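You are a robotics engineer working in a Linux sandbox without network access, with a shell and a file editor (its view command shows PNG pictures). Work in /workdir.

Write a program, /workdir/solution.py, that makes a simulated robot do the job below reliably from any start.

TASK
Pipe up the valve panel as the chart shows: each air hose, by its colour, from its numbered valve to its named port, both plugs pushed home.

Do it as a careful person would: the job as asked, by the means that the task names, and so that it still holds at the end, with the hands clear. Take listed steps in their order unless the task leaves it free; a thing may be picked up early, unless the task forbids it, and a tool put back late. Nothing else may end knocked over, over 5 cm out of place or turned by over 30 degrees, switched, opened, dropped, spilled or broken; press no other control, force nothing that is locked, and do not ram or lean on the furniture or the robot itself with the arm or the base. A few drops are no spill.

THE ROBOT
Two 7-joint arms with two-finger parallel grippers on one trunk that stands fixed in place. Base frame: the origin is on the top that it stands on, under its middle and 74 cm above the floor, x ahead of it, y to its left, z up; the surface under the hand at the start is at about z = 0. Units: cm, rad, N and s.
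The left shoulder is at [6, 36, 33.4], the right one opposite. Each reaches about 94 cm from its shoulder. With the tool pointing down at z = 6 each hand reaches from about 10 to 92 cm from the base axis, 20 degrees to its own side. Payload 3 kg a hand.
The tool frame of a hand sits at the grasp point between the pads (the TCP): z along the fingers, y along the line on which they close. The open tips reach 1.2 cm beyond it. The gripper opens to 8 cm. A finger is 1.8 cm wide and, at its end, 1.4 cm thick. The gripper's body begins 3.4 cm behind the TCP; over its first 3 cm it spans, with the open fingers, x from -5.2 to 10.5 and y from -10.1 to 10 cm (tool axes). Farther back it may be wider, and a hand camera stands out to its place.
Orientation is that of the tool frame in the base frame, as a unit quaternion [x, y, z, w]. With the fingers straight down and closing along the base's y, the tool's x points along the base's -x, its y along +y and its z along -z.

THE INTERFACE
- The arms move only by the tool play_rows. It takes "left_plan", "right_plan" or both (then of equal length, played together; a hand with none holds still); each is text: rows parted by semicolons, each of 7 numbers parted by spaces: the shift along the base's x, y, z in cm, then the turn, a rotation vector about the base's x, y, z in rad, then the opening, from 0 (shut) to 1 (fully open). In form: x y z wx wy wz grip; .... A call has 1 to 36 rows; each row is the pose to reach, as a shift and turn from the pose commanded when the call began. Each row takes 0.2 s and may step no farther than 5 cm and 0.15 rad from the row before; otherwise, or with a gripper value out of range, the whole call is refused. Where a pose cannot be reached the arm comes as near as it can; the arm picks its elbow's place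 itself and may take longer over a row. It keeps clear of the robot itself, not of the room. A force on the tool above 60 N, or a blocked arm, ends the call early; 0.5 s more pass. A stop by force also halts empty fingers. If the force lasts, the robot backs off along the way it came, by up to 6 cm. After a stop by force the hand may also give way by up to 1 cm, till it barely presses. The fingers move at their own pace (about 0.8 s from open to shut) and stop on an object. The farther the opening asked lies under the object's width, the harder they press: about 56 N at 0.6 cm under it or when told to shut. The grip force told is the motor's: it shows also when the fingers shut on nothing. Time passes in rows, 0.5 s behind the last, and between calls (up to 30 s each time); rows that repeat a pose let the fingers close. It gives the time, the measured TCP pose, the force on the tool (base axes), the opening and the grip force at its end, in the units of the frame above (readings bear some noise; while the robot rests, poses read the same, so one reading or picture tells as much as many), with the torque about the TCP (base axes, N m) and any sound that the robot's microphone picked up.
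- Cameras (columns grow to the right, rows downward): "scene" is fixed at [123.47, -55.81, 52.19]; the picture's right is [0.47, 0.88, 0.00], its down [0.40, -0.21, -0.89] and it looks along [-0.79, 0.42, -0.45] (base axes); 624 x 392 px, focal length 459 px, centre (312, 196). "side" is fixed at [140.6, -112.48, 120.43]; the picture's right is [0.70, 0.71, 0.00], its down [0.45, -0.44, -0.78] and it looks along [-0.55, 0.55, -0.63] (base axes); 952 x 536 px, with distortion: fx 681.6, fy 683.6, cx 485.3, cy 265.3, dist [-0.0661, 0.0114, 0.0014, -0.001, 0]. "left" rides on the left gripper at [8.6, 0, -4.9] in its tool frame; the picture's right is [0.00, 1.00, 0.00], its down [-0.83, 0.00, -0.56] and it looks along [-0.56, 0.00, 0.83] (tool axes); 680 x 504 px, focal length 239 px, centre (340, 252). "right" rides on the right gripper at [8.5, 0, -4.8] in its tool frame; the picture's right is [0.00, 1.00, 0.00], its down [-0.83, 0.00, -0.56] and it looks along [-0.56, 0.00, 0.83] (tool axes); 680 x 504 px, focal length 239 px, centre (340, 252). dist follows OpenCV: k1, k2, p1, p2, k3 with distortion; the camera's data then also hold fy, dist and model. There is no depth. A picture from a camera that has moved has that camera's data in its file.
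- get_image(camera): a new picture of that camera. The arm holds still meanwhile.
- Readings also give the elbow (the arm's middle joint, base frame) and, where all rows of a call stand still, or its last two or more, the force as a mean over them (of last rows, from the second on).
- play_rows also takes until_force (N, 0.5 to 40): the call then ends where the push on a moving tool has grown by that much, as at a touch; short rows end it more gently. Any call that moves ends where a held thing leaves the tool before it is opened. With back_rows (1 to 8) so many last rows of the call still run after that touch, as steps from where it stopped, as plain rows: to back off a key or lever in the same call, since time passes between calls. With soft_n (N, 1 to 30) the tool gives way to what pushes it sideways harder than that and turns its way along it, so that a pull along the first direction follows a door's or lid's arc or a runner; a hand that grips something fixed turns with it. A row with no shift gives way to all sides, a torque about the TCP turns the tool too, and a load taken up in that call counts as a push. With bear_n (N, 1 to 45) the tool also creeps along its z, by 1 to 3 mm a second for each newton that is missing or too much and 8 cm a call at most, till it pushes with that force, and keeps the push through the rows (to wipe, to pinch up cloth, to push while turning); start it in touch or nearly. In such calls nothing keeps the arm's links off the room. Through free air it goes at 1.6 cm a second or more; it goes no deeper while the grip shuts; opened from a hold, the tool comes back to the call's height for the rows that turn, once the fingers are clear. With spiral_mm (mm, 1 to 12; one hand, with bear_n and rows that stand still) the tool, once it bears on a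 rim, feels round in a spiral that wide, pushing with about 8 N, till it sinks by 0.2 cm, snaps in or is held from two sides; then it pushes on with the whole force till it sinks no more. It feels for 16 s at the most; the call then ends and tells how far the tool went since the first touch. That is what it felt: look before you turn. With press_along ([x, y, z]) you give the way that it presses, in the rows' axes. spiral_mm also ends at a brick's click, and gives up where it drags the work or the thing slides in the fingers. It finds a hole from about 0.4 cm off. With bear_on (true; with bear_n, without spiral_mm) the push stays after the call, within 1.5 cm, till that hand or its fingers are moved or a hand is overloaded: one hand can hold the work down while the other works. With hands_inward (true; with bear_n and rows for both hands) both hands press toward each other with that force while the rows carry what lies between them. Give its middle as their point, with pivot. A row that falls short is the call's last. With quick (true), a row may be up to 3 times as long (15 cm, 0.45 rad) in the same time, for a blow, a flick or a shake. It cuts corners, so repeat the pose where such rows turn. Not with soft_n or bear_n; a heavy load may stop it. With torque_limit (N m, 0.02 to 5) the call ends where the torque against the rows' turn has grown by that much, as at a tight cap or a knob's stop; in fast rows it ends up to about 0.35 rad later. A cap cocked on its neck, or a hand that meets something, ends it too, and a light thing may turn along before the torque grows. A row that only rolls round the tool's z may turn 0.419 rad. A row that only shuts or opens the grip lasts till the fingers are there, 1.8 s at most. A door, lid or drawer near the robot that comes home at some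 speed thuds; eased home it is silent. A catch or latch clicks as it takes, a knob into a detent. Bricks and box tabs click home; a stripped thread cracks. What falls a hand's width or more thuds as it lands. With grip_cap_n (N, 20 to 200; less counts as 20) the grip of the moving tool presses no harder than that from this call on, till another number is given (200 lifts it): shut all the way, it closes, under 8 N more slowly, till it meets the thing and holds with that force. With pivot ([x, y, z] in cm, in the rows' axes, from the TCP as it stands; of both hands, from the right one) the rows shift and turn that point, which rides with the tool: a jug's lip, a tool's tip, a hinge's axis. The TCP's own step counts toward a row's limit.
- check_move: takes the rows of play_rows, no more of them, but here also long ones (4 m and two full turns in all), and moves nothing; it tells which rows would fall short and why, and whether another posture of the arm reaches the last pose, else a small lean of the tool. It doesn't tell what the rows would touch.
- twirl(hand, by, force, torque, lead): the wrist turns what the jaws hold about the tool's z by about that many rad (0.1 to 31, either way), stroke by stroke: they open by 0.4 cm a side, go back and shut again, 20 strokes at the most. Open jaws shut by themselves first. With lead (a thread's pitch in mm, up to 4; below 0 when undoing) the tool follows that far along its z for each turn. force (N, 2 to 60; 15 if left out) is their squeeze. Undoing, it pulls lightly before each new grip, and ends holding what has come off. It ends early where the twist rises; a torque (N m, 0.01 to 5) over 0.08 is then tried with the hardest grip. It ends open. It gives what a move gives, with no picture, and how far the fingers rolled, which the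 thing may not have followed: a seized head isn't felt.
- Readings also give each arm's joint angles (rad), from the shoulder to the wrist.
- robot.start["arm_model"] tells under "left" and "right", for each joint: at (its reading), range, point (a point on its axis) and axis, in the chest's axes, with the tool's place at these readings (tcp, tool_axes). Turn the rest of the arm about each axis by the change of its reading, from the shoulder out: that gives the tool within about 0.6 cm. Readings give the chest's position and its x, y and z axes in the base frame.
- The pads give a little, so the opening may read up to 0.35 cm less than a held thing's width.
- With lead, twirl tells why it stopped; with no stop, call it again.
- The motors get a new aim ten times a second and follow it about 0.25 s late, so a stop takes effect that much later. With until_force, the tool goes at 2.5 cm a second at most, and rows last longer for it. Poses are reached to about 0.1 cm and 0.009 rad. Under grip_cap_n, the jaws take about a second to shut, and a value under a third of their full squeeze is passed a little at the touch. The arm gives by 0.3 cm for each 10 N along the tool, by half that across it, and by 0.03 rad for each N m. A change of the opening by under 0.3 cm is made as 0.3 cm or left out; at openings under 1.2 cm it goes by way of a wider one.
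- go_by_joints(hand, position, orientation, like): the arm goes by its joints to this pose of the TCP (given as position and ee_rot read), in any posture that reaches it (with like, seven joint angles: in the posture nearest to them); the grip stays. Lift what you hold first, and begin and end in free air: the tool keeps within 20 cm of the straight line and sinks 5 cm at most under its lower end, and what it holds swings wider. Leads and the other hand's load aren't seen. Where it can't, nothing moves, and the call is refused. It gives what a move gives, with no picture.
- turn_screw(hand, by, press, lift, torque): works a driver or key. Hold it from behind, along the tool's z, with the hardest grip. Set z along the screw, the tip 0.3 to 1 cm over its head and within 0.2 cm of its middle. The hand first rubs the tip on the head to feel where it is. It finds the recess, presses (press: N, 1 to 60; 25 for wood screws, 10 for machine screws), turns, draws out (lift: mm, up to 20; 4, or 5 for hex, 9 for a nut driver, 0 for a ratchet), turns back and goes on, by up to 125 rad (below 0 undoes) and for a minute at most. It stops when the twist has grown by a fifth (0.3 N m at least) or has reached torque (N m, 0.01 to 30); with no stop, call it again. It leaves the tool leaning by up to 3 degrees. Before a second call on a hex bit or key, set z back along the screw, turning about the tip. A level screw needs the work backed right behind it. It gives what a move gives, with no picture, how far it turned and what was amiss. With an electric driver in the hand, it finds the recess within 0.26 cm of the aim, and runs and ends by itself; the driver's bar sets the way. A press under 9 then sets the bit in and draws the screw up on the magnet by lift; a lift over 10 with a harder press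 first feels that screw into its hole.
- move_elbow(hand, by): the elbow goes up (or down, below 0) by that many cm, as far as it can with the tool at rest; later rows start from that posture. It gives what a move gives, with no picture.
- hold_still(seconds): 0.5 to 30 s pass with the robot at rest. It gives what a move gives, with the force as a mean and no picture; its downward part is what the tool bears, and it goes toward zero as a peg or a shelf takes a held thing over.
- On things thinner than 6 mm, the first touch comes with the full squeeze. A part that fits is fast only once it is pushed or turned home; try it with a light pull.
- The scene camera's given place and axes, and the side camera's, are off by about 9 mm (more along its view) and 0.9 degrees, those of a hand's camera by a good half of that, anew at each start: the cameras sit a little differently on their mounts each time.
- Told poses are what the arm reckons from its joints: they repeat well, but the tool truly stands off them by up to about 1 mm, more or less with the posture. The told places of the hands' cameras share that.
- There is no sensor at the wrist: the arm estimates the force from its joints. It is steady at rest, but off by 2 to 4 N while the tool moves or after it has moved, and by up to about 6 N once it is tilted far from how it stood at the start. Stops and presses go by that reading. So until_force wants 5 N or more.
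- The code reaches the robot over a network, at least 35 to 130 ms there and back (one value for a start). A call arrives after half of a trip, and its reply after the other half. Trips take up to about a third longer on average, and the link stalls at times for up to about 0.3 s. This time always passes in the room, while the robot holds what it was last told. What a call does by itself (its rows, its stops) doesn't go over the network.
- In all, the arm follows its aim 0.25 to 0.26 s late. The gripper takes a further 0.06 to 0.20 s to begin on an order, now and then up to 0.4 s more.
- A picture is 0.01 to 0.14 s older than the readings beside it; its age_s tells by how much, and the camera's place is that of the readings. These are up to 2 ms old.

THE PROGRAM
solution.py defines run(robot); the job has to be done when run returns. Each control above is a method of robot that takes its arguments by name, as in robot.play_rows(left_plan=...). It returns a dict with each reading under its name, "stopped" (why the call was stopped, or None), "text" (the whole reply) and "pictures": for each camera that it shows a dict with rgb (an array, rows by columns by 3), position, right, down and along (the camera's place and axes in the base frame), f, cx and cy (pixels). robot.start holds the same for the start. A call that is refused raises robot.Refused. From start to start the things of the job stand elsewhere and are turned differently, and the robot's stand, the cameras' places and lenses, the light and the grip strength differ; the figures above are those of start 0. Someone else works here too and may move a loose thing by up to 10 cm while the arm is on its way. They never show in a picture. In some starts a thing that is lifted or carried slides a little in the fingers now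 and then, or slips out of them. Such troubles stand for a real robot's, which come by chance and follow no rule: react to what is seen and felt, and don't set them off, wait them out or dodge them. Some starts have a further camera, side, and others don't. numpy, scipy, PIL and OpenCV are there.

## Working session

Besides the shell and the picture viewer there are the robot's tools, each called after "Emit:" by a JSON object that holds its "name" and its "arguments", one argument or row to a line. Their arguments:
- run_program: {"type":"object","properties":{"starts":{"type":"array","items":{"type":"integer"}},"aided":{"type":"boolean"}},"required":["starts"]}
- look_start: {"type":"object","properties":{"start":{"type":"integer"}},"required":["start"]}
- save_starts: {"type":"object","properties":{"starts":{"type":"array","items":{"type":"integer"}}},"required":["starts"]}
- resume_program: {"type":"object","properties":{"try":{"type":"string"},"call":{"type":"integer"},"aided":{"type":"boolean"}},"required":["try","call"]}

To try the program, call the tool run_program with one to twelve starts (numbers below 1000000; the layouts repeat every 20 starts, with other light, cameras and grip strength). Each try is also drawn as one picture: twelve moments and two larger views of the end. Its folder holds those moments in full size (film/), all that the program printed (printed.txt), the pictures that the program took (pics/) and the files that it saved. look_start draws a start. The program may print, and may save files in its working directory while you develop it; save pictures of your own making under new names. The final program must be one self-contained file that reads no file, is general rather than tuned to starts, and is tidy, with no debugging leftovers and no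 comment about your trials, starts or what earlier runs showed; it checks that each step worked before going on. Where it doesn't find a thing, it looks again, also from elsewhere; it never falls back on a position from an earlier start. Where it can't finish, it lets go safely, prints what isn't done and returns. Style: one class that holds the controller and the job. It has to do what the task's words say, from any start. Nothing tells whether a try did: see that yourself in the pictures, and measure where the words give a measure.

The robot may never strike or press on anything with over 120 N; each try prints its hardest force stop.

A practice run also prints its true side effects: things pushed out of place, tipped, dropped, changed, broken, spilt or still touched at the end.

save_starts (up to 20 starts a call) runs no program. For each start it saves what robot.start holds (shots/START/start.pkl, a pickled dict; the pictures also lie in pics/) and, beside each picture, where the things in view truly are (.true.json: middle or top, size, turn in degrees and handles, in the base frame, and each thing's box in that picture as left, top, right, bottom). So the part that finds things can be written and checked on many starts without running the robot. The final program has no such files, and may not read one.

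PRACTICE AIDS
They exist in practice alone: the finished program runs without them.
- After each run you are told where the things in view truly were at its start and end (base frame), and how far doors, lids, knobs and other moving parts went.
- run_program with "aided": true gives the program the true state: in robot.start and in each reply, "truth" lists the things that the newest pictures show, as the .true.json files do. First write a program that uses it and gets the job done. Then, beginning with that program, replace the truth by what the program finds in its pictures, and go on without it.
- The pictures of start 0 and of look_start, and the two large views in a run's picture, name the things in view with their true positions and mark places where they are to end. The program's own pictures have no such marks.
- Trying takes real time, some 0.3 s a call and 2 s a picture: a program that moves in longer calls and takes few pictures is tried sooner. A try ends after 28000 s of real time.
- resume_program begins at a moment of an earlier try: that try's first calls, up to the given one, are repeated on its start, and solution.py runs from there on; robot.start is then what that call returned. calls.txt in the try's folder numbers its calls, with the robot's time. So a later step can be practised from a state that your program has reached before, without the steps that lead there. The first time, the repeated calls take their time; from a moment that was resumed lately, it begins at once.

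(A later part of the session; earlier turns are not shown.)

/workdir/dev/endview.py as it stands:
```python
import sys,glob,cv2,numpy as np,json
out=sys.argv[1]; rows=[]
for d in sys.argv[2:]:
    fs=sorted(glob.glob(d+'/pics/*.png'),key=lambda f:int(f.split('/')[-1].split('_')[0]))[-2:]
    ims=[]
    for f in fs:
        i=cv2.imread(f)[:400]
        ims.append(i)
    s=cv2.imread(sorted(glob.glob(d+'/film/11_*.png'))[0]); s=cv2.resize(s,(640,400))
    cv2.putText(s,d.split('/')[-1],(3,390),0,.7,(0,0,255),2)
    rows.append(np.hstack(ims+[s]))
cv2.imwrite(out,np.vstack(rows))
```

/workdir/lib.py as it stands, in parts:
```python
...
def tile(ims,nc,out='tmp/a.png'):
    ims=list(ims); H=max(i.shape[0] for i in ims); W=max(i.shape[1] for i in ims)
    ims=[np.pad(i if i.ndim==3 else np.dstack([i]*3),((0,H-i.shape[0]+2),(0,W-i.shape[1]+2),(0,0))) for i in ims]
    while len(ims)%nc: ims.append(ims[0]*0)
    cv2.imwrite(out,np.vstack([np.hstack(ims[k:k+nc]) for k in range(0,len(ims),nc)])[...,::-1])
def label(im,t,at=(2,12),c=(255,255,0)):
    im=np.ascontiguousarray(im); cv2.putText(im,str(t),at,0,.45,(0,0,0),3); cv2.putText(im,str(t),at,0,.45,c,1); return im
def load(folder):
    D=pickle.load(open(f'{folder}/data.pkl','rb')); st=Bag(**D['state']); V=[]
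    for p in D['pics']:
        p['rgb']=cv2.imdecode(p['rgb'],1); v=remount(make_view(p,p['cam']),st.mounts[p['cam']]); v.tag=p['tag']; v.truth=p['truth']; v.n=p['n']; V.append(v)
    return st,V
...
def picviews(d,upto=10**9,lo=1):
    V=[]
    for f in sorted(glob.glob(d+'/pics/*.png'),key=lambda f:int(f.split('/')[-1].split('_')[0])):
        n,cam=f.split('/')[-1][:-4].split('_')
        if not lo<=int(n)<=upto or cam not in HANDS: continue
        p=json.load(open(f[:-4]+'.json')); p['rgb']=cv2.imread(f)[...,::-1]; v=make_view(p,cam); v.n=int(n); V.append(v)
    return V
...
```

Emit:
{"name": "run_program", "arguments": {
  "starts": [140,141,142,143,144,145,146,147,148,149]
}}

```text
start 140: the program ran to its end; ended at 1708 s after 731 calls; force stops 0; side effects: none; picture: runs/032_start140/film.png
truly, at the start (base frame, cm): blue air hose middle [56.7, -14.0, 0.4]; blue hose plug middle [28.1, -7.6, 1.2], turned 84.0 degrees; blue hose plug middle [86.6, -16.8, 0.7], turned -148.0 degrees; red air hose middle [42.5, -22.4, 0.3]; red hose plug middle [11.4, -16.2, 0.7], turned -168.0 degrees; red hose plug middle [73.6, -28.6, 0.7], turned 168.0 degrees; yellow air hose middle [40.9, 1.4, 0.3]; yellow hose plug middle [9.7, 4.9, 0.7], turned -113.0 degrees; yellow hose plug middle [72.0, -4.1, 0.7], turned -162.0 degrees; green air hose middle [47.0, -19.7, 0.3]; green hose plug middle [15.7, -15.8, 0.7], turned -39.0 degrees; green hose plug middle [77.8, -20.0, 0.7], turned -89.0 degrees; black air hose middle [52.1, -5.4, 0.3]; black hose plug middle [21.6, 2.1, 0.7], turned 104.0 degrees; black hose plug middle [83.5, -6.9, 0.7], turned -171.0 degrees; white air hose middle [48.0, -23.1, 0.5]
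truly, at the end (base frame, cm): blue air hose middle [44.2, -9.7, 1.4]; blue hose plug middle [23.9, 6.0, 4.0], turned -9.0 degrees; blue hose plug middle [65.9, -1.3, 4.0], turned -10.0 degrees; red air hose middle [44.0, -11.4, 2.1]; red hose plug middle [28.0, 5.3, 4.0], turned 129.0 degrees; red hose plug middle [57.6, 0.2, 4.0], turned -113.0 degrees; yellow air hose middle [48.5, -12.1, 1.7]; yellow hose plug middle [32.2, 4.6, 4.0], turned -8.0 degrees; yellow hose plug middle [61.7, -0.5, 4.0], turned 177.0 degrees; green air hose middle [51.9, -12.5, 1.8]; green hose plug middle [36.3, 3.9, 4.0], turned 52.0 degrees; green hose plug middle [74.1, -2.7, 3.9], turned -133.0 degrees; black air hose middle [51.5, -13.7, 1.7]; black hose plug middle [40.4, 3.1, 4.0], turned 100.0 degrees; black hose plug middle [70.0, -2.0, 4.0], turned -166.0 degrees; white air hose middle [59.9, -13.2, 1.8]

start 141: the program ran to its end; ended at 2232 s after 1032 calls; force stops 0; side effects: none; picture: runs/032_start141/film.png
truly, at the start (base frame, cm): blue air hose middle [33.5, -12.4, -0.5]; blue hose plug middle [25.5, 18.3, -0.2], turned 131.0 degrees; blue hose plug middle [41.4, -43.1, -0.2], turned -56.0 degrees; red air hose middle [23.7, -12.4, -0.4]; red hose plug middle [10.8, 16.0, -0.2], turned -81.0 degrees; red hose plug middle [34.0, -42.3, -0.2], turned 118.0 degrees; yellow air hose middle [38.9, 2.7, -0.5]; yellow hose plug middle [36.4, 34.3, -0.2], turned -27.0 degrees; yellow hose plug middle [41.4, -28.8, -0.2], turned 159.0 degrees; green air hose middle [23.8, -6.6, -0.4]; green hose plug middle [21.1, 24.3, -0.2], turned -161.0 degrees; green hose plug middle [27.7, -36.9, -0.2], turned -164.0 degrees; black air hose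 middle [33.5, -5.9, -0.4]; black hose plug middle [30.9, 25.3, -0.2], turned -7.0 degrees; black hose plug middle [38.7, -37.1, -0.2], turned -84.0 degrees; white air hose middle [19.5, -5.8, -0.5]
truly, at the end (base frame, cm): blue air hose middle [29.0, 2.5, 0.6]; blue hose plug middle [39.2, 25.5, 3.1], turned 83.0 degrees; blue hose plug middle [43.6, -16.8, 3.1], turned 97.0 degrees; red air hose middle [26.9, 2.7, 1.1]; red hose plug middle [39.6, 21.3, 3.1], turned -65.0 degrees; red hose plug middle [42.7, -8.5, 3.1], turned -121.0 degrees; yellow air hose middle [27.5, 3.3, 0.5]; yellow hose plug middle [40.0, 17.2, 3.1], turned 29.0 degrees; yellow hose plug middle [43.1, -12.7, 3.1], turned -174.0 degrees; green air hose middle [30.1, -9.3, 0.8]; green hose plug middle [40.5, 13.0, 3.1], turned -17.0 degrees; green hose plug middle [44.3, -25.2, 3.1], turned -87.0 degrees; black air hose middle [31.4, -11.8, 0.9]; black hose plug middle [40.9, 8.8, 3.1], turned 49.0 degrees; black hose plug middle [44.0, -21.0, 3.1], turned 103.0 degrees; white air hose middle [29.9, -16.5, 0.8]

start 142: the program ran to its end; ended at 1766 s after 798 calls; force stops 0; side effects: none; picture: runs/032_start142/film.png
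truly, at the start (base frame, cm): blue air hose middle [35.0, 18.4, 0.4]; blue hose plug middle [45.2, 48.1, 0.6], turned -105.0 degrees; blue hose plug middle [22.5, -10.3, 0.6], turned -113.0 degrees; red air hose middle [22.1, 22.4, 0.3]; red hose plug middle [29.3, 53.2, 0.6], turned 104.0 degrees; red hose plug middle [12.8, -7.7, 0.6], turned 52.0 degrees; yellow air hose middle [37.5, 1.5, 0.3]; yellow hose plug middle [47.3, 31.6, 0.6], turned 14.0 degrees; yellow hose plug middle [27.6, -28.7, 0.6], turned 106.0 degrees; green air hose middle [29.9, 10.2, 0.3]; green hose plug middle [35.4, 41.1, 0.6], turned 2.0 degrees; green hose plug middle [23.7, -20.1, 0.6], turned -35.0 degrees; black air hose middle [37.6, 14.1, 0.7]; black hose plug middle [45.1, 44.2, 0.6], turned 40.0 degrees; black hose plug middle [34.2, -16.8, 0.6], turned 128.0 degrees; white air hose middle [19.6, 10.2, 0.5]
truly, at the end (base frame, cm): blue air hose middle [35.3, 17.4, 2.0]; blue hose plug middle [51.4, 37.4, 3.9], turned 67.0 degrees; blue hose plug middle [43.6, -4.5, 3.9], turned 130.0 degrees; red air hose middle [33.5, 22.3, 2.0]; red hose plug middle [50.7, 33.3, 3.9], turned -96.0 degrees; red hose plug middle [45.2, 3.8, 3.9], turned 141.0 degrees; yellow air hose middle [34.8, 10.4, 2.1]; yellow hose plug middle [49.9, 29.2, 3.9], turned -93.0 degrees; yellow hose plug middle [44.4, -0.3, 3.9], turned -115.0 degrees; green air hose middle [33.3, 8.8, 1.6]; green hose plug middle [49.1, 25.0, 3.9], turned 66.0 degrees; green hose plug middle [42.1, -12.7, 3.9], turned 125.0 degrees; black air hose middle [33.4, 12.5, 1.7]; black hose plug middle [48.4, 20.9, 3.9], turned -70.0 degrees; black hose plug middle [42.9, -8.6, 3.9], turned 85.0 degrees; white air hose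 middle [32.1, 2.0, 2.0]

start 143: the program ran to its end; ended at 2234 s after 1013 calls; force stops 0; side effects: none; picture: runs/032_start143/film.png
truly, at the start (base frame, cm): blue air hose middle [29.0, -16.4, -0.2]; blue hose plug middle [25.7, 14.2, 0.1], turned 146.0 degrees; blue hose plug middle [37.8, -46.6, 0.1], turned -11.0 degrees; red air hose middle [18.7, 10.1, -0.3]; red hose plug middle [24.2, 41.2, 0.1], turned 147.0 degrees; red hose plug middle [17.1, -20.9, 0.1], turned 164.0 degrees; yellow air hose middle [36.0, 7.3, -0.2]; yellow hose plug middle [41.4, 38.6, 0.1], turned 40.0 degrees; yellow hose plug middle [28.5, -23.4, 0.1], turned -112.0 degrees; green air hose middle [28.5, 4.4, -0.3]; green hose plug middle [32.4, 35.2, 0.1], turned -24.0 degrees; green hose plug middle [23.4, -26.5, 0.1], turned 48.0 degrees; black air hose middle [38.4, -4.5, -0.2]; black hose plug middle [35.1, 24.1, 0.1], turned -51.0 degrees; black hose plug middle [36.9, -34.5, 0.1], turned -162.0 degrees; white air hose middle [22.5, -6.2, -0.3]
truly, at the end (base frame, cm): blue air hose middle [30.8, 3.2, 0.7]; blue hose plug middle [44.5, 24.8, 3.3], turned -95.0 degrees; blue hose plug middle [41.0, -17.7, 3.3], turned 111.0 degrees; red air hose middle [28.0, 6.8, 1.2]; red hose plug middle [44.2, 20.6, 3.3], turned 67.0 degrees; red hose plug middle [41.7, -9.3, 3.3], turned 86.0 degrees; yellow air hose middle [34.1, 4.2, 1.7]; yellow hose plug middle [43.8, 16.4, 3.3], turned -76.0 degrees; yellow hose plug middle [41.4, -13.5, 3.3], turned 89.0 degrees; green air hose middle [31.6, -8.9, 2.4]; green hose plug middle [40.3, -26.0, 3.3], turned 85.0 degrees; green hose plug middle [43.5, 12.2, 3.3], turned 86.0 degrees; black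 air hose middle [31.4, -11.1, 2.6]; black hose plug middle [43.1, 8.0, 3.3], turned -50.0 degrees; black hose plug middle [40.7, -21.9, 3.3], turned -95.0 degrees; white air hose middle [28.4, -12.7, 1.4]

start 144: the program ran to its end; ended at 1525 s after 696 calls; force stops 0; side effects: none; picture: runs/032_start144/film.png
truly, at the start (base frame, cm): blue air hose middle [42.8, -12.0, 0.0]; blue hose plug middle [72.8, -22.4, 0.3], turned 6.0 degrees; blue hose plug middle [12.8, -1.7, 0.3], turned 52.0 degrees; red air hose middle [46.0, 4.2, 0.0]; red hose plug middle [77.3, 1.8, 0.3], turned 97.0 degrees; red hose plug middle [15.2, 11.3, 0.3], turned -65.0 degrees; yellow air hose middle [63.4, -16.3, 0.1]; yellow hose plug middle [90.6, -29.4, 0.3], turned -79.0 degrees; yellow hose plug middle [32.6, -14.9, 0.3], turned -175.0 degrees; green air hose middle [60.7, -6.0, 0.2]; green hose plug middle [90.1, -14.5, 0.3], turned 98.0 degrees; green hose plug middle [31.2, 4.6, 0.3], turned -12.0 degrees; black air hose middle [49.2, -12.7, 0.2]; black hose plug middle [79.8, -17.7, 0.3], turned -107.0 degrees; black hose plug middle [18.2, -7.9, 0.3], turned 42.0 degrees; white air hose middle [46.4, 0.3, 0.0]
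truly, at the end (base frame, cm): blue air hose middle [58.2, -11.0, 2.1]; blue hose plug middle [80.3, -26.4, 3.7], turned -12.0 degrees; blue hose plug middle [38.8, -17.1, 3.6], turned 167.0 degrees; red air hose middle [59.0, -9.5, 2.2]; red hose plug middle [76.2, -25.5, 3.6], turned -173.0 degrees; red hose plug middle [47.0, -19.0, 3.6], turned 65.0 degrees; yellow air hose middle [55.8, -8.5, 1.5]; yellow hose plug middle [72.1, -24.6, 3.6], turned -13.0 degrees; yellow hose plug middle [42.8, -18.0, 3.6], turned -8.0 degrees; green air hose middle [53.7, -7.1, 1.2]; green hose plug middle [68.0, -23.7, 3.6], turned -135.0 degrees; green hose plug middle [30.6, -15.3, 3.6], turned -3.0 degrees; black air hose middle [50.8, -5.3, 1.6]; black hose plug middle [63.9, -22.8, 3.6], turned -27.0 degrees; black hose plug middle [34.7, -16.2, 3.6], turned -16.0 degrees; white air hose middle [46.8, -6.1, 1.7]

start 145: the program ran to its end; ended at 1490 s after 654 calls; force stops 0; side effects: none; picture: runs/032_start145/film.png
truly, at the start (base frame, cm): blue air hose middle [39.0, -15.0, -0.4]; blue hose plug middle [7.8, -9.9, -0.1], turned 169.0 degrees; blue hose plug middle [69.9, -21.8, -0.1], turned -115.0 degrees; red air hose middle [50.5, -32.7, -0.4]; red hose plug middle [25.4, -15.7, 0.0], turned -33.0 degrees; red hose plug middle [78.4, -34.3, -0.1], turned -83.0 degrees; yellow air hose middle [53.9, -11.1, -0.4]; yellow hose plug middle [24.9, -1.3, -0.1], turned 36.0 degrees; yellow hose plug middle [83.8, -17.7, -0.1], turned 52.0 degrees; green air hose middle [48.2, -17.2, -0.3]; green hose plug middle [17.3, -10.5, -0.1], turned 174.0 degrees; green hose plug middle [79.0, -24.6, -0.1], turned -142.0 degrees; black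 air hose middle [42.6, -4.6, -0.4]; black hose plug middle [13.4, 2.9, -0.1], turned -71.0 degrees; black hose plug middle [72.3, -8.7, -0.1], turned -91.0 degrees; white air hose middle [45.0, -23.6, -0.4]
truly, at the end (base frame, cm): blue air hose middle [39.0, -12.1, 1.3]; blue hose plug middle [19.5, 5.1, 3.2], turned 166.0 degrees; blue hose plug middle [61.0, -4.7, 3.2], turned -170.0 degrees; red air hose middle [38.1, -12.3, 1.2]; red hose plug middle [23.6, 4.1, 3.2], turned 5.0 degrees; red hose plug middle [52.8, -2.7, 3.2], turned -100.0 degrees; yellow air hose middle [45.3, -9.8, 1.6]; yellow hose plug middle [27.7, 3.2, 3.2], turned 163.0 degrees; yellow hose plug middle [56.9, -3.7, 3.2], turned -139.0 degrees; green air hose middle [47.9, -15.4, 0.9]; green hose plug middle [31.8, 2.2, 3.2], turned -11.0 degrees; green hose plug middle [69.2, -6.6, 3.2], turned -63.0 degrees; black air hose middle [44.3, -12.3, 1.9]; black hose plug middle [35.9, 1.3, 3.2], turned 5.0 degrees; black hose plug middle [65.1, -5.6, 3.2], turned -167.0 degrees; white air hose middle [52.9, -15.6, 1.1]

start 146: the program ran to its end; ended at 1868 s after 848 calls; force stops 0; side effects: none; picture: runs/032_start146/film.png
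truly, at the start (base frame, cm): blue air hose middle [50.1, -12.7, 0.3]; blue hose plug middle [19.2, -11.6, 0.6], turned -118.0 degrees; blue hose plug middle [77.5, -25.2, 0.6], turned -53.0 degrees; red air hose middle [36.6, -26.6, 0.2]; red hose plug middle [10.7, -12.2, 0.6], turned -98.0 degrees; red hose plug middle [65.2, -27.0, 0.6], turned -34.0 degrees; yellow air hose middle [37.3, -0.8, 0.2]; yellow hose plug middle [7.3, 9.3, 0.6], turned -6.0 degrees; yellow hose plug middle [67.3, -10.5, 0.6], turned -124.0 degrees; green air hose middle [58.1, -20.6, 0.2]; green hose plug middle [30.9, -12.7, 0.6], turned 59.0 degrees; green hose plug middle [88.0, -16.1, 0.6], turned 61.0 degrees; black air hose middle [55.1, -6.4, 0.4]; black hose plug middle [24.5, 1.3, 0.6], turned -111.0 degrees; black hose plug middle [86.3, -11.4, 0.6], turned 61.0 degrees; white air hose middle [42.0, -6.9, 0.8]
truly, at the end (base frame, cm): blue air hose middle [44.7, -8.8, 1.4]; blue hose plug middle [22.5, 6.0, 3.8], turned -9.0 degrees; blue hose plug middle [64.5, -1.3, 3.8], turned 174.0 degrees; red air hose middle [38.7, -12.0, 2.1]; red hose plug middle [26.6, 5.3, 3.8], turned 166.0 degrees; red hose plug middle [56.2, 0.2, 3.9], turned -10.0 degrees; yellow air hose middle [45.9, -12.6, 1.8]; yellow hose plug middle [30.8, 4.6, 3.8], turned 52.0 degrees; yellow hose plug middle [60.3, -0.6, 3.9], turned -11.0 degrees; green air hose middle [53.1, -12.9, 2.3]; green hose plug middle [34.9, 3.9, 3.8], turned 88.0 degrees; green hose plug middle [72.7, -2.8, 3.9], turned 171.0 degrees; black air hose middle [50.3, -13.9, 1.6]; black hose plug middle [39.1, 3.2, 3.9], turned 161.0 degrees; black hose plug middle [68.6, -2.0, 3.9], turned -11.0 degrees; white air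 hose middle [59.3, -14.0, 1.8]

start 147: the simulator could not run this start; take another

start 148: the program ran to its end; ended at 2095 s after 948 calls; force stops 0; side effects: none; picture: runs/032_start148/film.png
truly, at the start (base frame, cm): blue air hose middle [43.4, 5.6, -0.2]; blue hose plug middle [52.6, 35.7, 0.1], turned 26.0 degrees; blue hose plug middle [35.7, -25.0, 0.1], turned 28.0 degrees; red air hose middle [12.7, 7.0, -0.2]; red hose plug middle [25.4, 34.5, 0.1], turned -49.0 degrees; red hose plug middle [0.6, -21.2, 0.1], turned -41.0 degrees; yellow air hose middle [38.2, -0.1, 0.1]; yellow hose plug middle [39.7, 27.4, 0.2], turned -46.0 degrees; yellow hose plug middle [25.3, -28.4, 0.1], turned 33.0 degrees; green air hose middle [19.6, 5.4, -0.2]; green hose plug middle [35.1, 32.3, 0.1], turned 17.0 degrees; green hose plug middle [16.9, -23.3, 0.1], turned -147.0 degrees; black air hose middle [38.1, -1.9, -0.2]; black hose plug middle [44.7, 29.1, 0.1], turned 54.0 degrees; black hose plug middle [31.4, -32.9, 0.1], turned 124.0 degrees; white air hose middle [23.6, 14.9, -0.1]
truly, at the end (base frame, cm): blue air hose middle [34.5, 9.0, 1.5]; blue hose plug middle [49.6, 27.7, 3.4], turned 4.0 degrees; blue hose plug middle [40.3, -13.9, 3.4], turned 79.0 degrees; red air hose middle [30.8, 12.4, 1.4]; red hose plug middle [48.7, 23.6, 3.4], turned 3.0 degrees; red hose plug middle [42.1, -5.7, 3.4], turned 78.0 degrees; yellow air hose middle [32.7, 11.5, 0.9]; yellow hose plug middle [47.7, 19.5, 3.4], turned 71.0 degrees; yellow hose plug middle [41.2, -9.8, 3.4], turned 96.0 degrees; green air hose middle [29.5, -2.4, 1.4]; green hose plug middle [46.8, 15.4, 3.4], turned 51.0 degrees; green hose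 plug middle [38.4, -22.1, 3.4], turned -172.0 degrees; black air hose middle [28.2, -3.6, 0.9]; black hose plug middle [45.9, 11.3, 3.4], turned 77.0 degrees; black hose plug middle [39.3, -18.0, 3.4], turned 79.0 degrees; white air hose middle [28.8, -6.3, 1.4]

start 149: the program ran to its end; ended at 1783 s after 788 calls; force stops 0; side effects: none; picture: runs/032_start149/film.png
truly, at the start (base frame, cm): blue air hose middle [31.9, 2.5, -0.3]; blue hose plug middle [21.2, 28.1, 0.1], turned -126.0 degrees; blue hose plug middle [36.6, -27.2, 0.1], turned -143.0 degrees; red air hose middle [19.0, -6.8, -0.2]; red hose plug middle [9.2, 23.1, 0.1], turned 89.0 degrees; red hose plug middle [26.3, -36.8, 0.1], turned -5.0 degrees; yellow air hose middle [34.9, -0.7, -0.3]; yellow hose plug middle [34.7, 30.5, 0.1], turned 33.0 degrees; yellow hose plug middle [39.9, -31.0, 0.1], turned -145.0 degrees; green air hose middle [31.9, -19.7, -0.3]; green hose plug middle [24.5, 11.1, 0.1], turned 99.0 degrees; green hose plug middle [39.5, -50.5, 0.1], turned 100.0 degrees; black air hose middle [41.4, -7.4, -0.3]; black hose plug middle [36.6, 23.9, 0.1], turned 160.0 degrees; black hose plug middle [46.3, -38.8, 0.1], turned 97.0 degrees; white air hose middle [21.3, -9.3, -0.3]
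truly, at the end (base frame, cm): blue air hose middle [32.1, -1.3, 1.1]; blue hose plug middle [40.0, 22.6, 3.3], turned 99.0 degrees; blue hose plug middle [46.9, -19.4, 3.3], turned -143.0 degrees; red air hose middle [28.3, 1.2, 1.3]; red hose plug middle [40.6, 18.5, 3.3], turned 31.0 degrees; red hose plug middle [45.6, -11.1, 3.3], turned -90.0 degrees; yellow air hose middle [33.9, -3.7, 0.8]; yellow hose plug middle [41.3, 14.3, 3.3], turned 36.0 degrees; yellow hose plug middle [46.3, -15.3, 3.3], turned -138.0 degrees; green air hose middle [32.8, -13.2, 1.0]; green hose plug middle [42.0, 10.2, 3.3], turned 67.0 degrees; green hose plug middle [48.3, -27.7, 3.3], turned -154.0 degrees; black air hose middle [31.3, -13.4, 1.3]; black hose plug middle [42.7, 6.0, 3.3], turned -77.0 degrees; black hose plug middle [47.6, -23.6, 3.3], turned -147.0 degrees; white air hose middle [33.1, -17.6, 1.6]
```

```bash
cd /workdir; ls -la runs/032_start147 2>&1 | head; wc -c runs/032_*/printed.txt; python3 dev/endview.py tmp/end032a.png runs/032_start{140,141,142,143,144}; python3 dev/endview.py tmp/end032b.png runs/032_start{145,146,148,149}
```

```text
total 184
drwxr-xr-x   4 agent agent  4096 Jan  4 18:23 .
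drwxr-xr-x 177 agent agent  4096 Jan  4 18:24 ..
drwxr-xr-x   2 agent agent 69632 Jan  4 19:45 .link
drwxr-xr-x   2 agent agent 20480 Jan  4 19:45 pics
-rw-r--r--   1 agent agent     0 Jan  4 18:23 printed.txt
-rw-r--r--   1 agent agent 78550 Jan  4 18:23 solution.py
0 runs/032_start140/printed.txt
0 runs/032_start141/printed.txt
0 runs/032_start142/printed.txt
0 runs/032_start143/printed.txt
0 runs/032_start144/printed.txt
0 runs/032_start145/printed.txt
0 runs/032_start146/printed.txt
0 runs/032_start147/printed.txt
0 runs/032_start148/printed.txt
0 runs/032_start149/printed.txt
0 total
```

View /workdir/tmp/end032a.png

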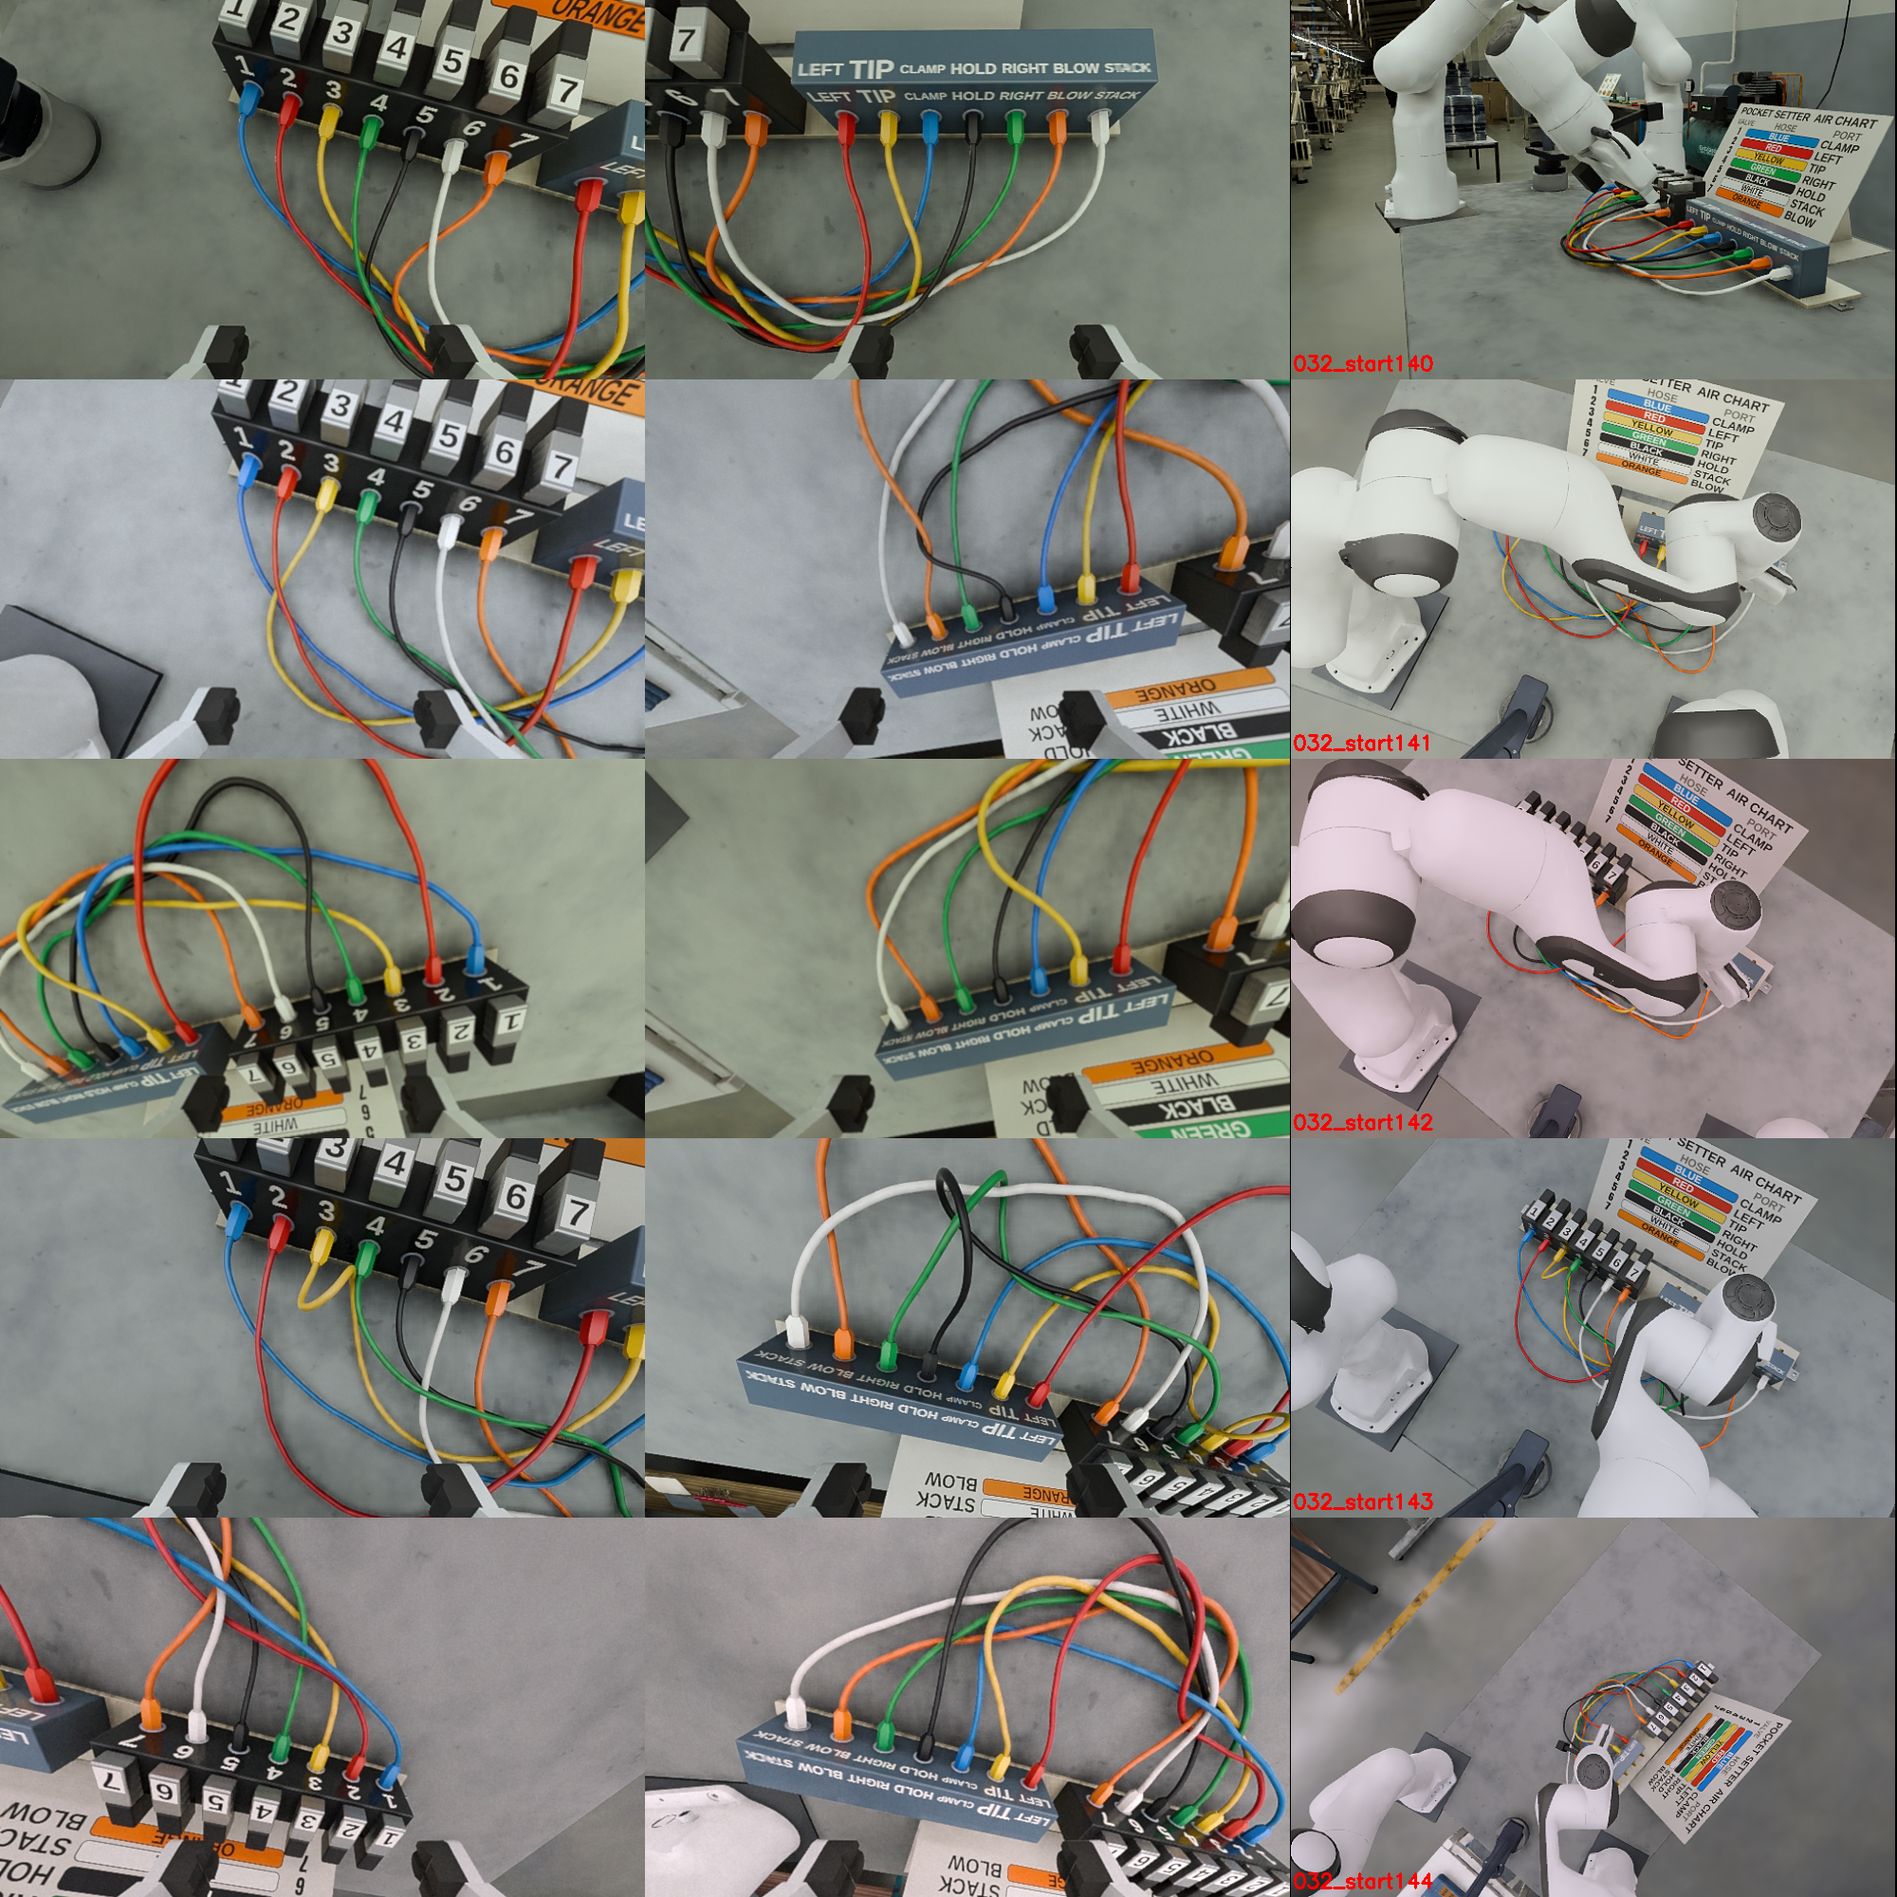

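View /workdir/tmp/end032b.png

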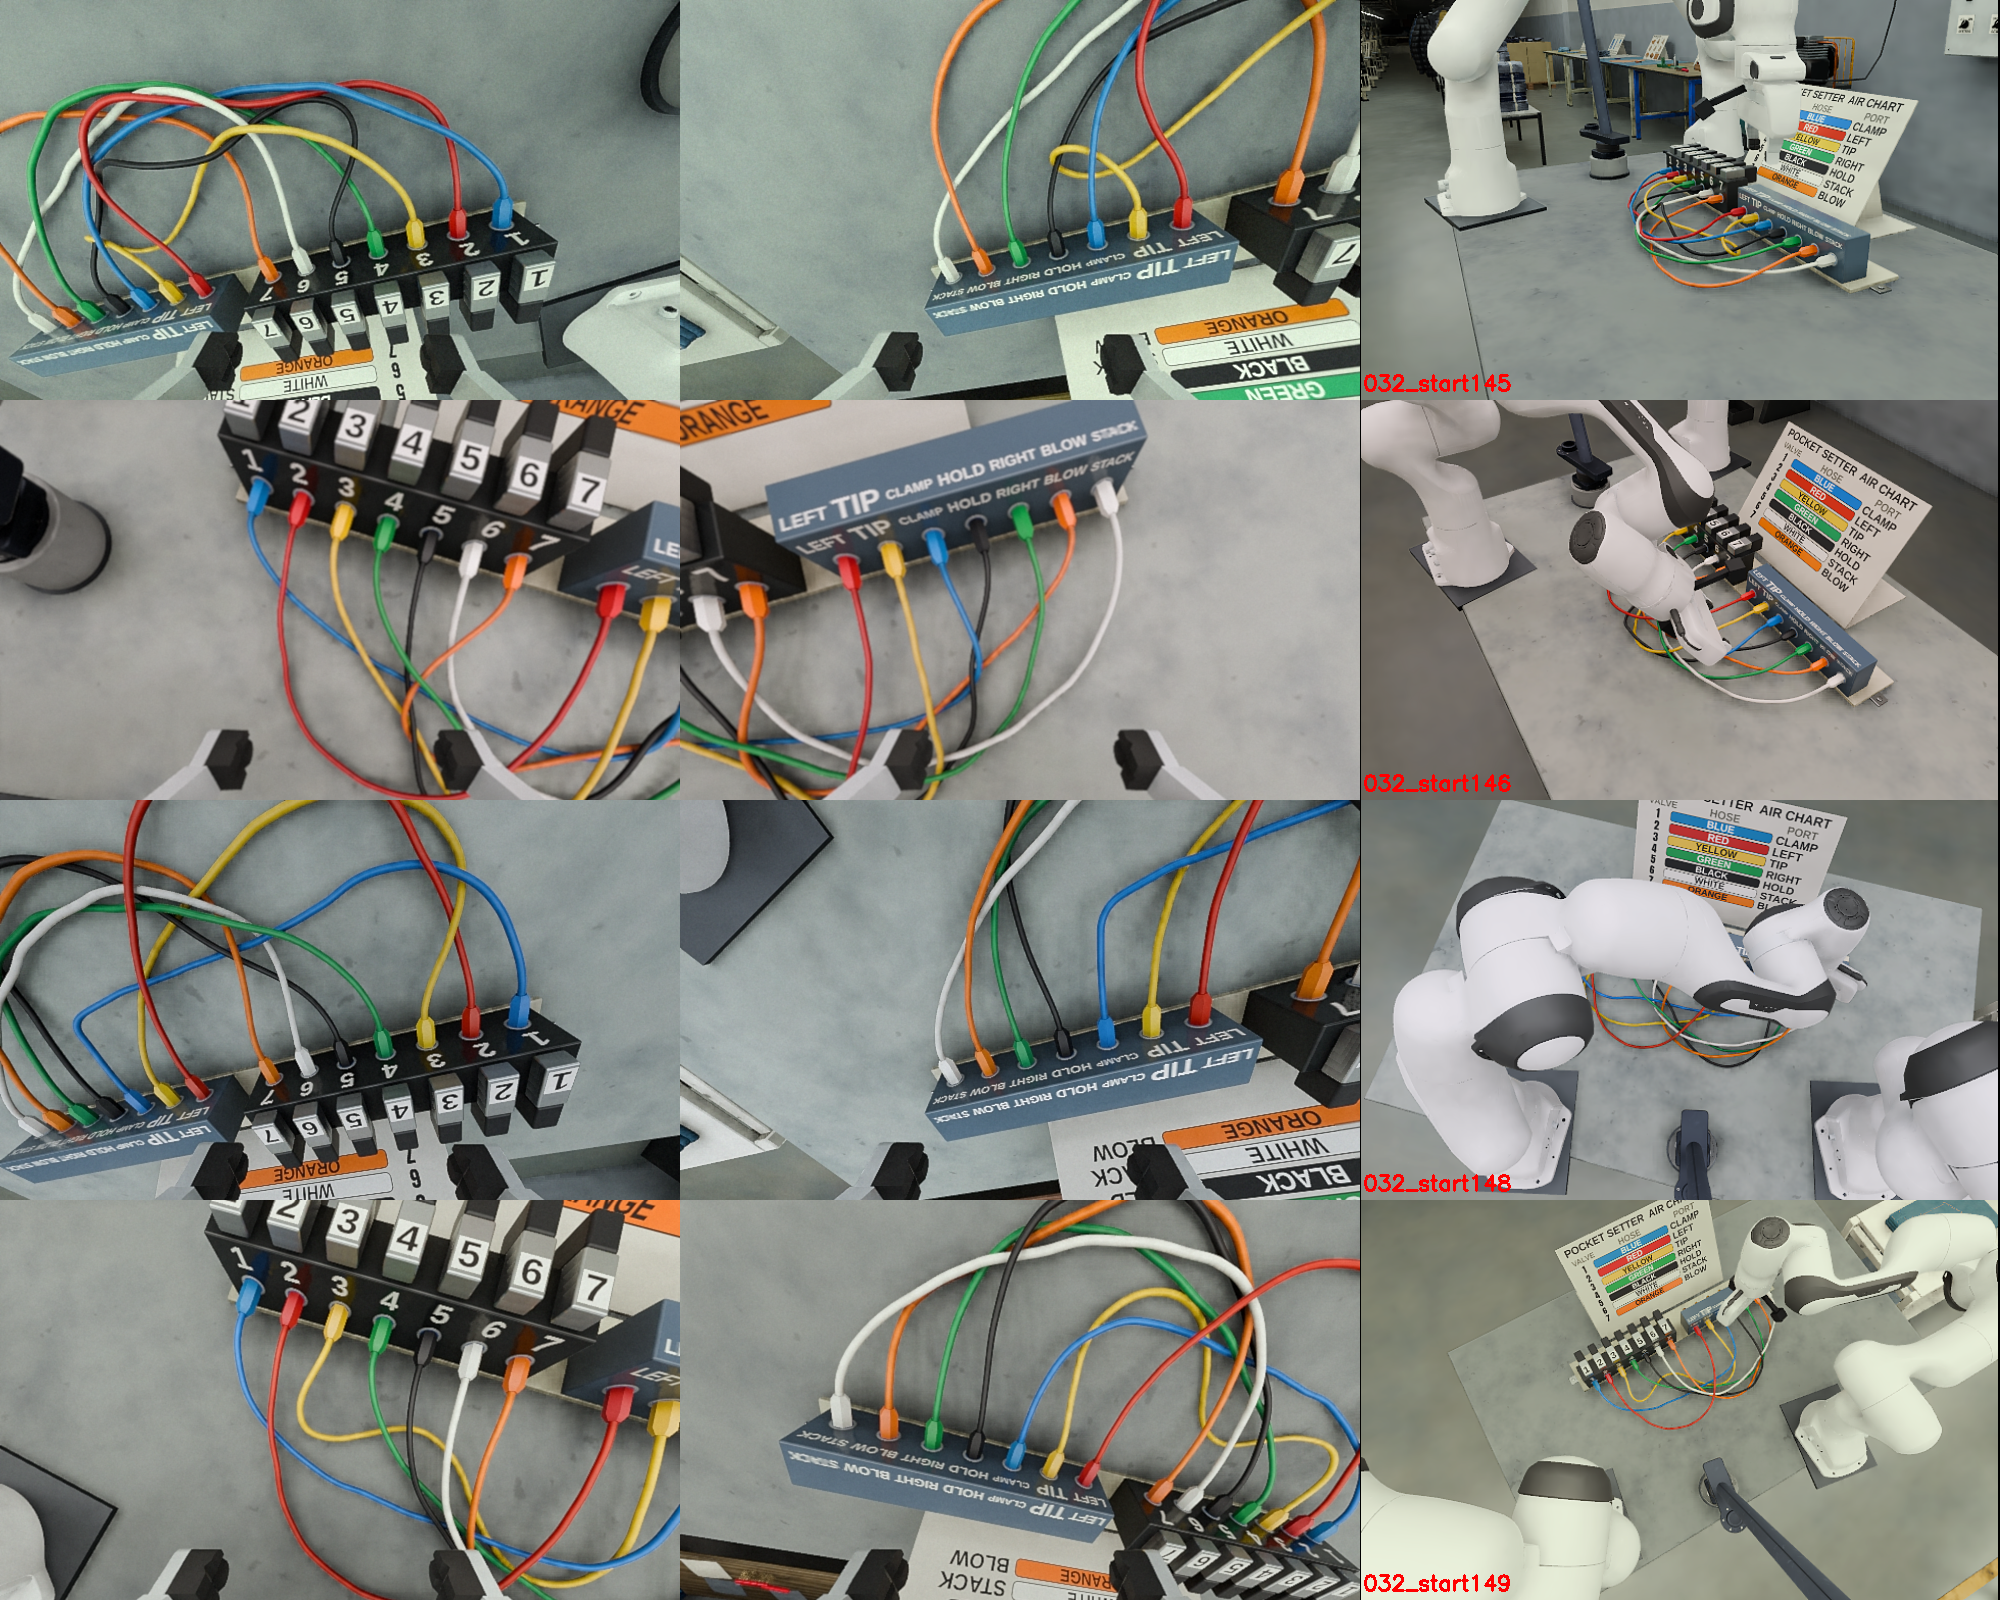

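```bash
cd /workdir; cat tmp/w3.py; ls runs/032_start147/pics/*.png | wc -l; python3 - <<'E'
import glob,json,os
fs=sorted(glob.glob('runs/032_start147/pics/*.png'),key=lambda f:int(f.split('/')[-1].split('_')[0]))
print(' '.join('%s:%.0f'%(f.split('/')[-1][:-4].replace('_left','l').replace('_right','r'),json.load(open(f[:-4]+'.json'))['position'][2]) for f in fs))
E
```

```text
exec(open('lib.py').read())
d=sys.argv[1]; calls=[int(l.split()[0]) for l in open(d+'/calls.txt') if 'get_image' in l]
F=[f for f in sorted(glob.glob(d+'/pics/*.png'),key=lambda f:int(f.split('/')[-1].split('_')[0])) if int(f.split('/')[-1].split('_')[0])>0]
print(len(calls),len(F))
tile([label(cv2.resize(cv2.imread(f)[...,::-1],None,fx=.5,fy=.5,interpolation=cv2.INTER_AREA),'%d %s'%(n,f[-9:-4])) for n,f in zip(calls,F) if int(sys.argv[2])<=n<=int(sys.argv[3])],4)
237
000_scene:112 000l:33 000r:35 000_side:92 006l:64 007r:63 013l:23 017l:23 020l:23 027l:23 031l:23 035l:23 041r:22 045r:22 047r:22 050r:22 053r:22 057r:22 061r:35 063r:21 066r:41 074l:12 090l:15 094l:41 098l:15 118l:18 121l:41 129r:13 132r:13 152r:16 156r:41 162r:11 164r:11 182r:15 188r:41 191r:17 193r:17 215r:21 218r:41 221r:20 237r:23 239r:41 243r:17 245r:17 266r:21 269r:41 274r:15 287r:18 290r:41 293r:17 295r:17 313r:21 316r:41 321r:17 334r:21 337r:41 343r:14 355r:18 359r:41 366l:19 379l:23 383l:41 391r:15 403r:18 409r:41 416r:15 434r:18 437r:41 441r:17 443r:17 451r:21 454r:41 458r:15 475r:18 478r:41 482l:15 495l:18 497l:41 504r:20 517r:23 521r:41 524r:15 537r:18 540r:41 547l:17 549l:17 572l:21 575l:41 579l:18 591l:21 594l:41 596l:11 598l:11 620l:15 622l:41 627l:17 629l:17 648l:21 650l:41 658r:11 670r:15 674r:41 678r:17 680r:17 689r:21 692r:41 695r:15 709r:18 712r:41 716r:13 718r:13 735r:16 738r:41 742r:15 756r:18 759r:41 763l:15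 776l:18 778l:41 785r:15 797r:18 800r:41 807l:17 809l:17 829l:21 832l:41 834l:17 836l:17 853l:21 856l:41 863r:17 865r:17 871r:41 875r:19 888r:23 891r:41 896r:13 898r:13 917r:16 920r:41 923r:15 938r:18 941r:41 948l:15 960l:18 962l:41 965l:17 967l:17 976l:19 979l:41 982l:15 994l:18 997l:19 999l:41 1002l:17 1004l:17 1022l:21 1025l:41 1028l:15 1045l:18 1047l:41 1053r:17 1055r:17 1072r:21 1075r:41 1082l:17 1084l:17 1092l:22 1095l:41 1099l:15 1111l:18 1115l:41 1119l:17 1121l:17 1134l:21 1137l:41 1140l:15 1152l:18 1155l:41 1164r:15 1176r:18 1179r:41 1186l:17 1188l:17 1192l:11 1194l:11 1209l:15 1212l:41 1214l:15 1231l:18 1233l:41 1236l:18 1248l:21 1251l:41 1253l:18 1266l:21 1268l:41 1270l:13 1272l:13 1288l:16 1291l:17 1293l:41 1301r:15 1313r:18 1316r:41 1319r:17 1321r:17 1338r:21 1349r:21 1360r:21 1371r:21 1382r:21 1393r:21 1403r:21 1414r:21 1430l:21 1440l:21 1450l:21 1461l:21 1476r:21 1487r:21 1497r:21 1499r:24 1501r:24 1503r:41 1508r:17 1510r:17 1518r:21 1521r:41 1527l:15 1541l:18 1543l:41 1545l:17 1547l:17 1566l:21 1577l:21 1588l:21
```

```bash
cd /workdir && python3 - <<'E'
exec(open('lib.py').read())
V={v.n:v for v in picviews('runs/032_start147',lo=1290)}
tile([label(V[n].rgb[:420].copy(),n) for n in (1316,1499,1501,1503,1543,1588)],3)
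E
```

```text
(no output)
```

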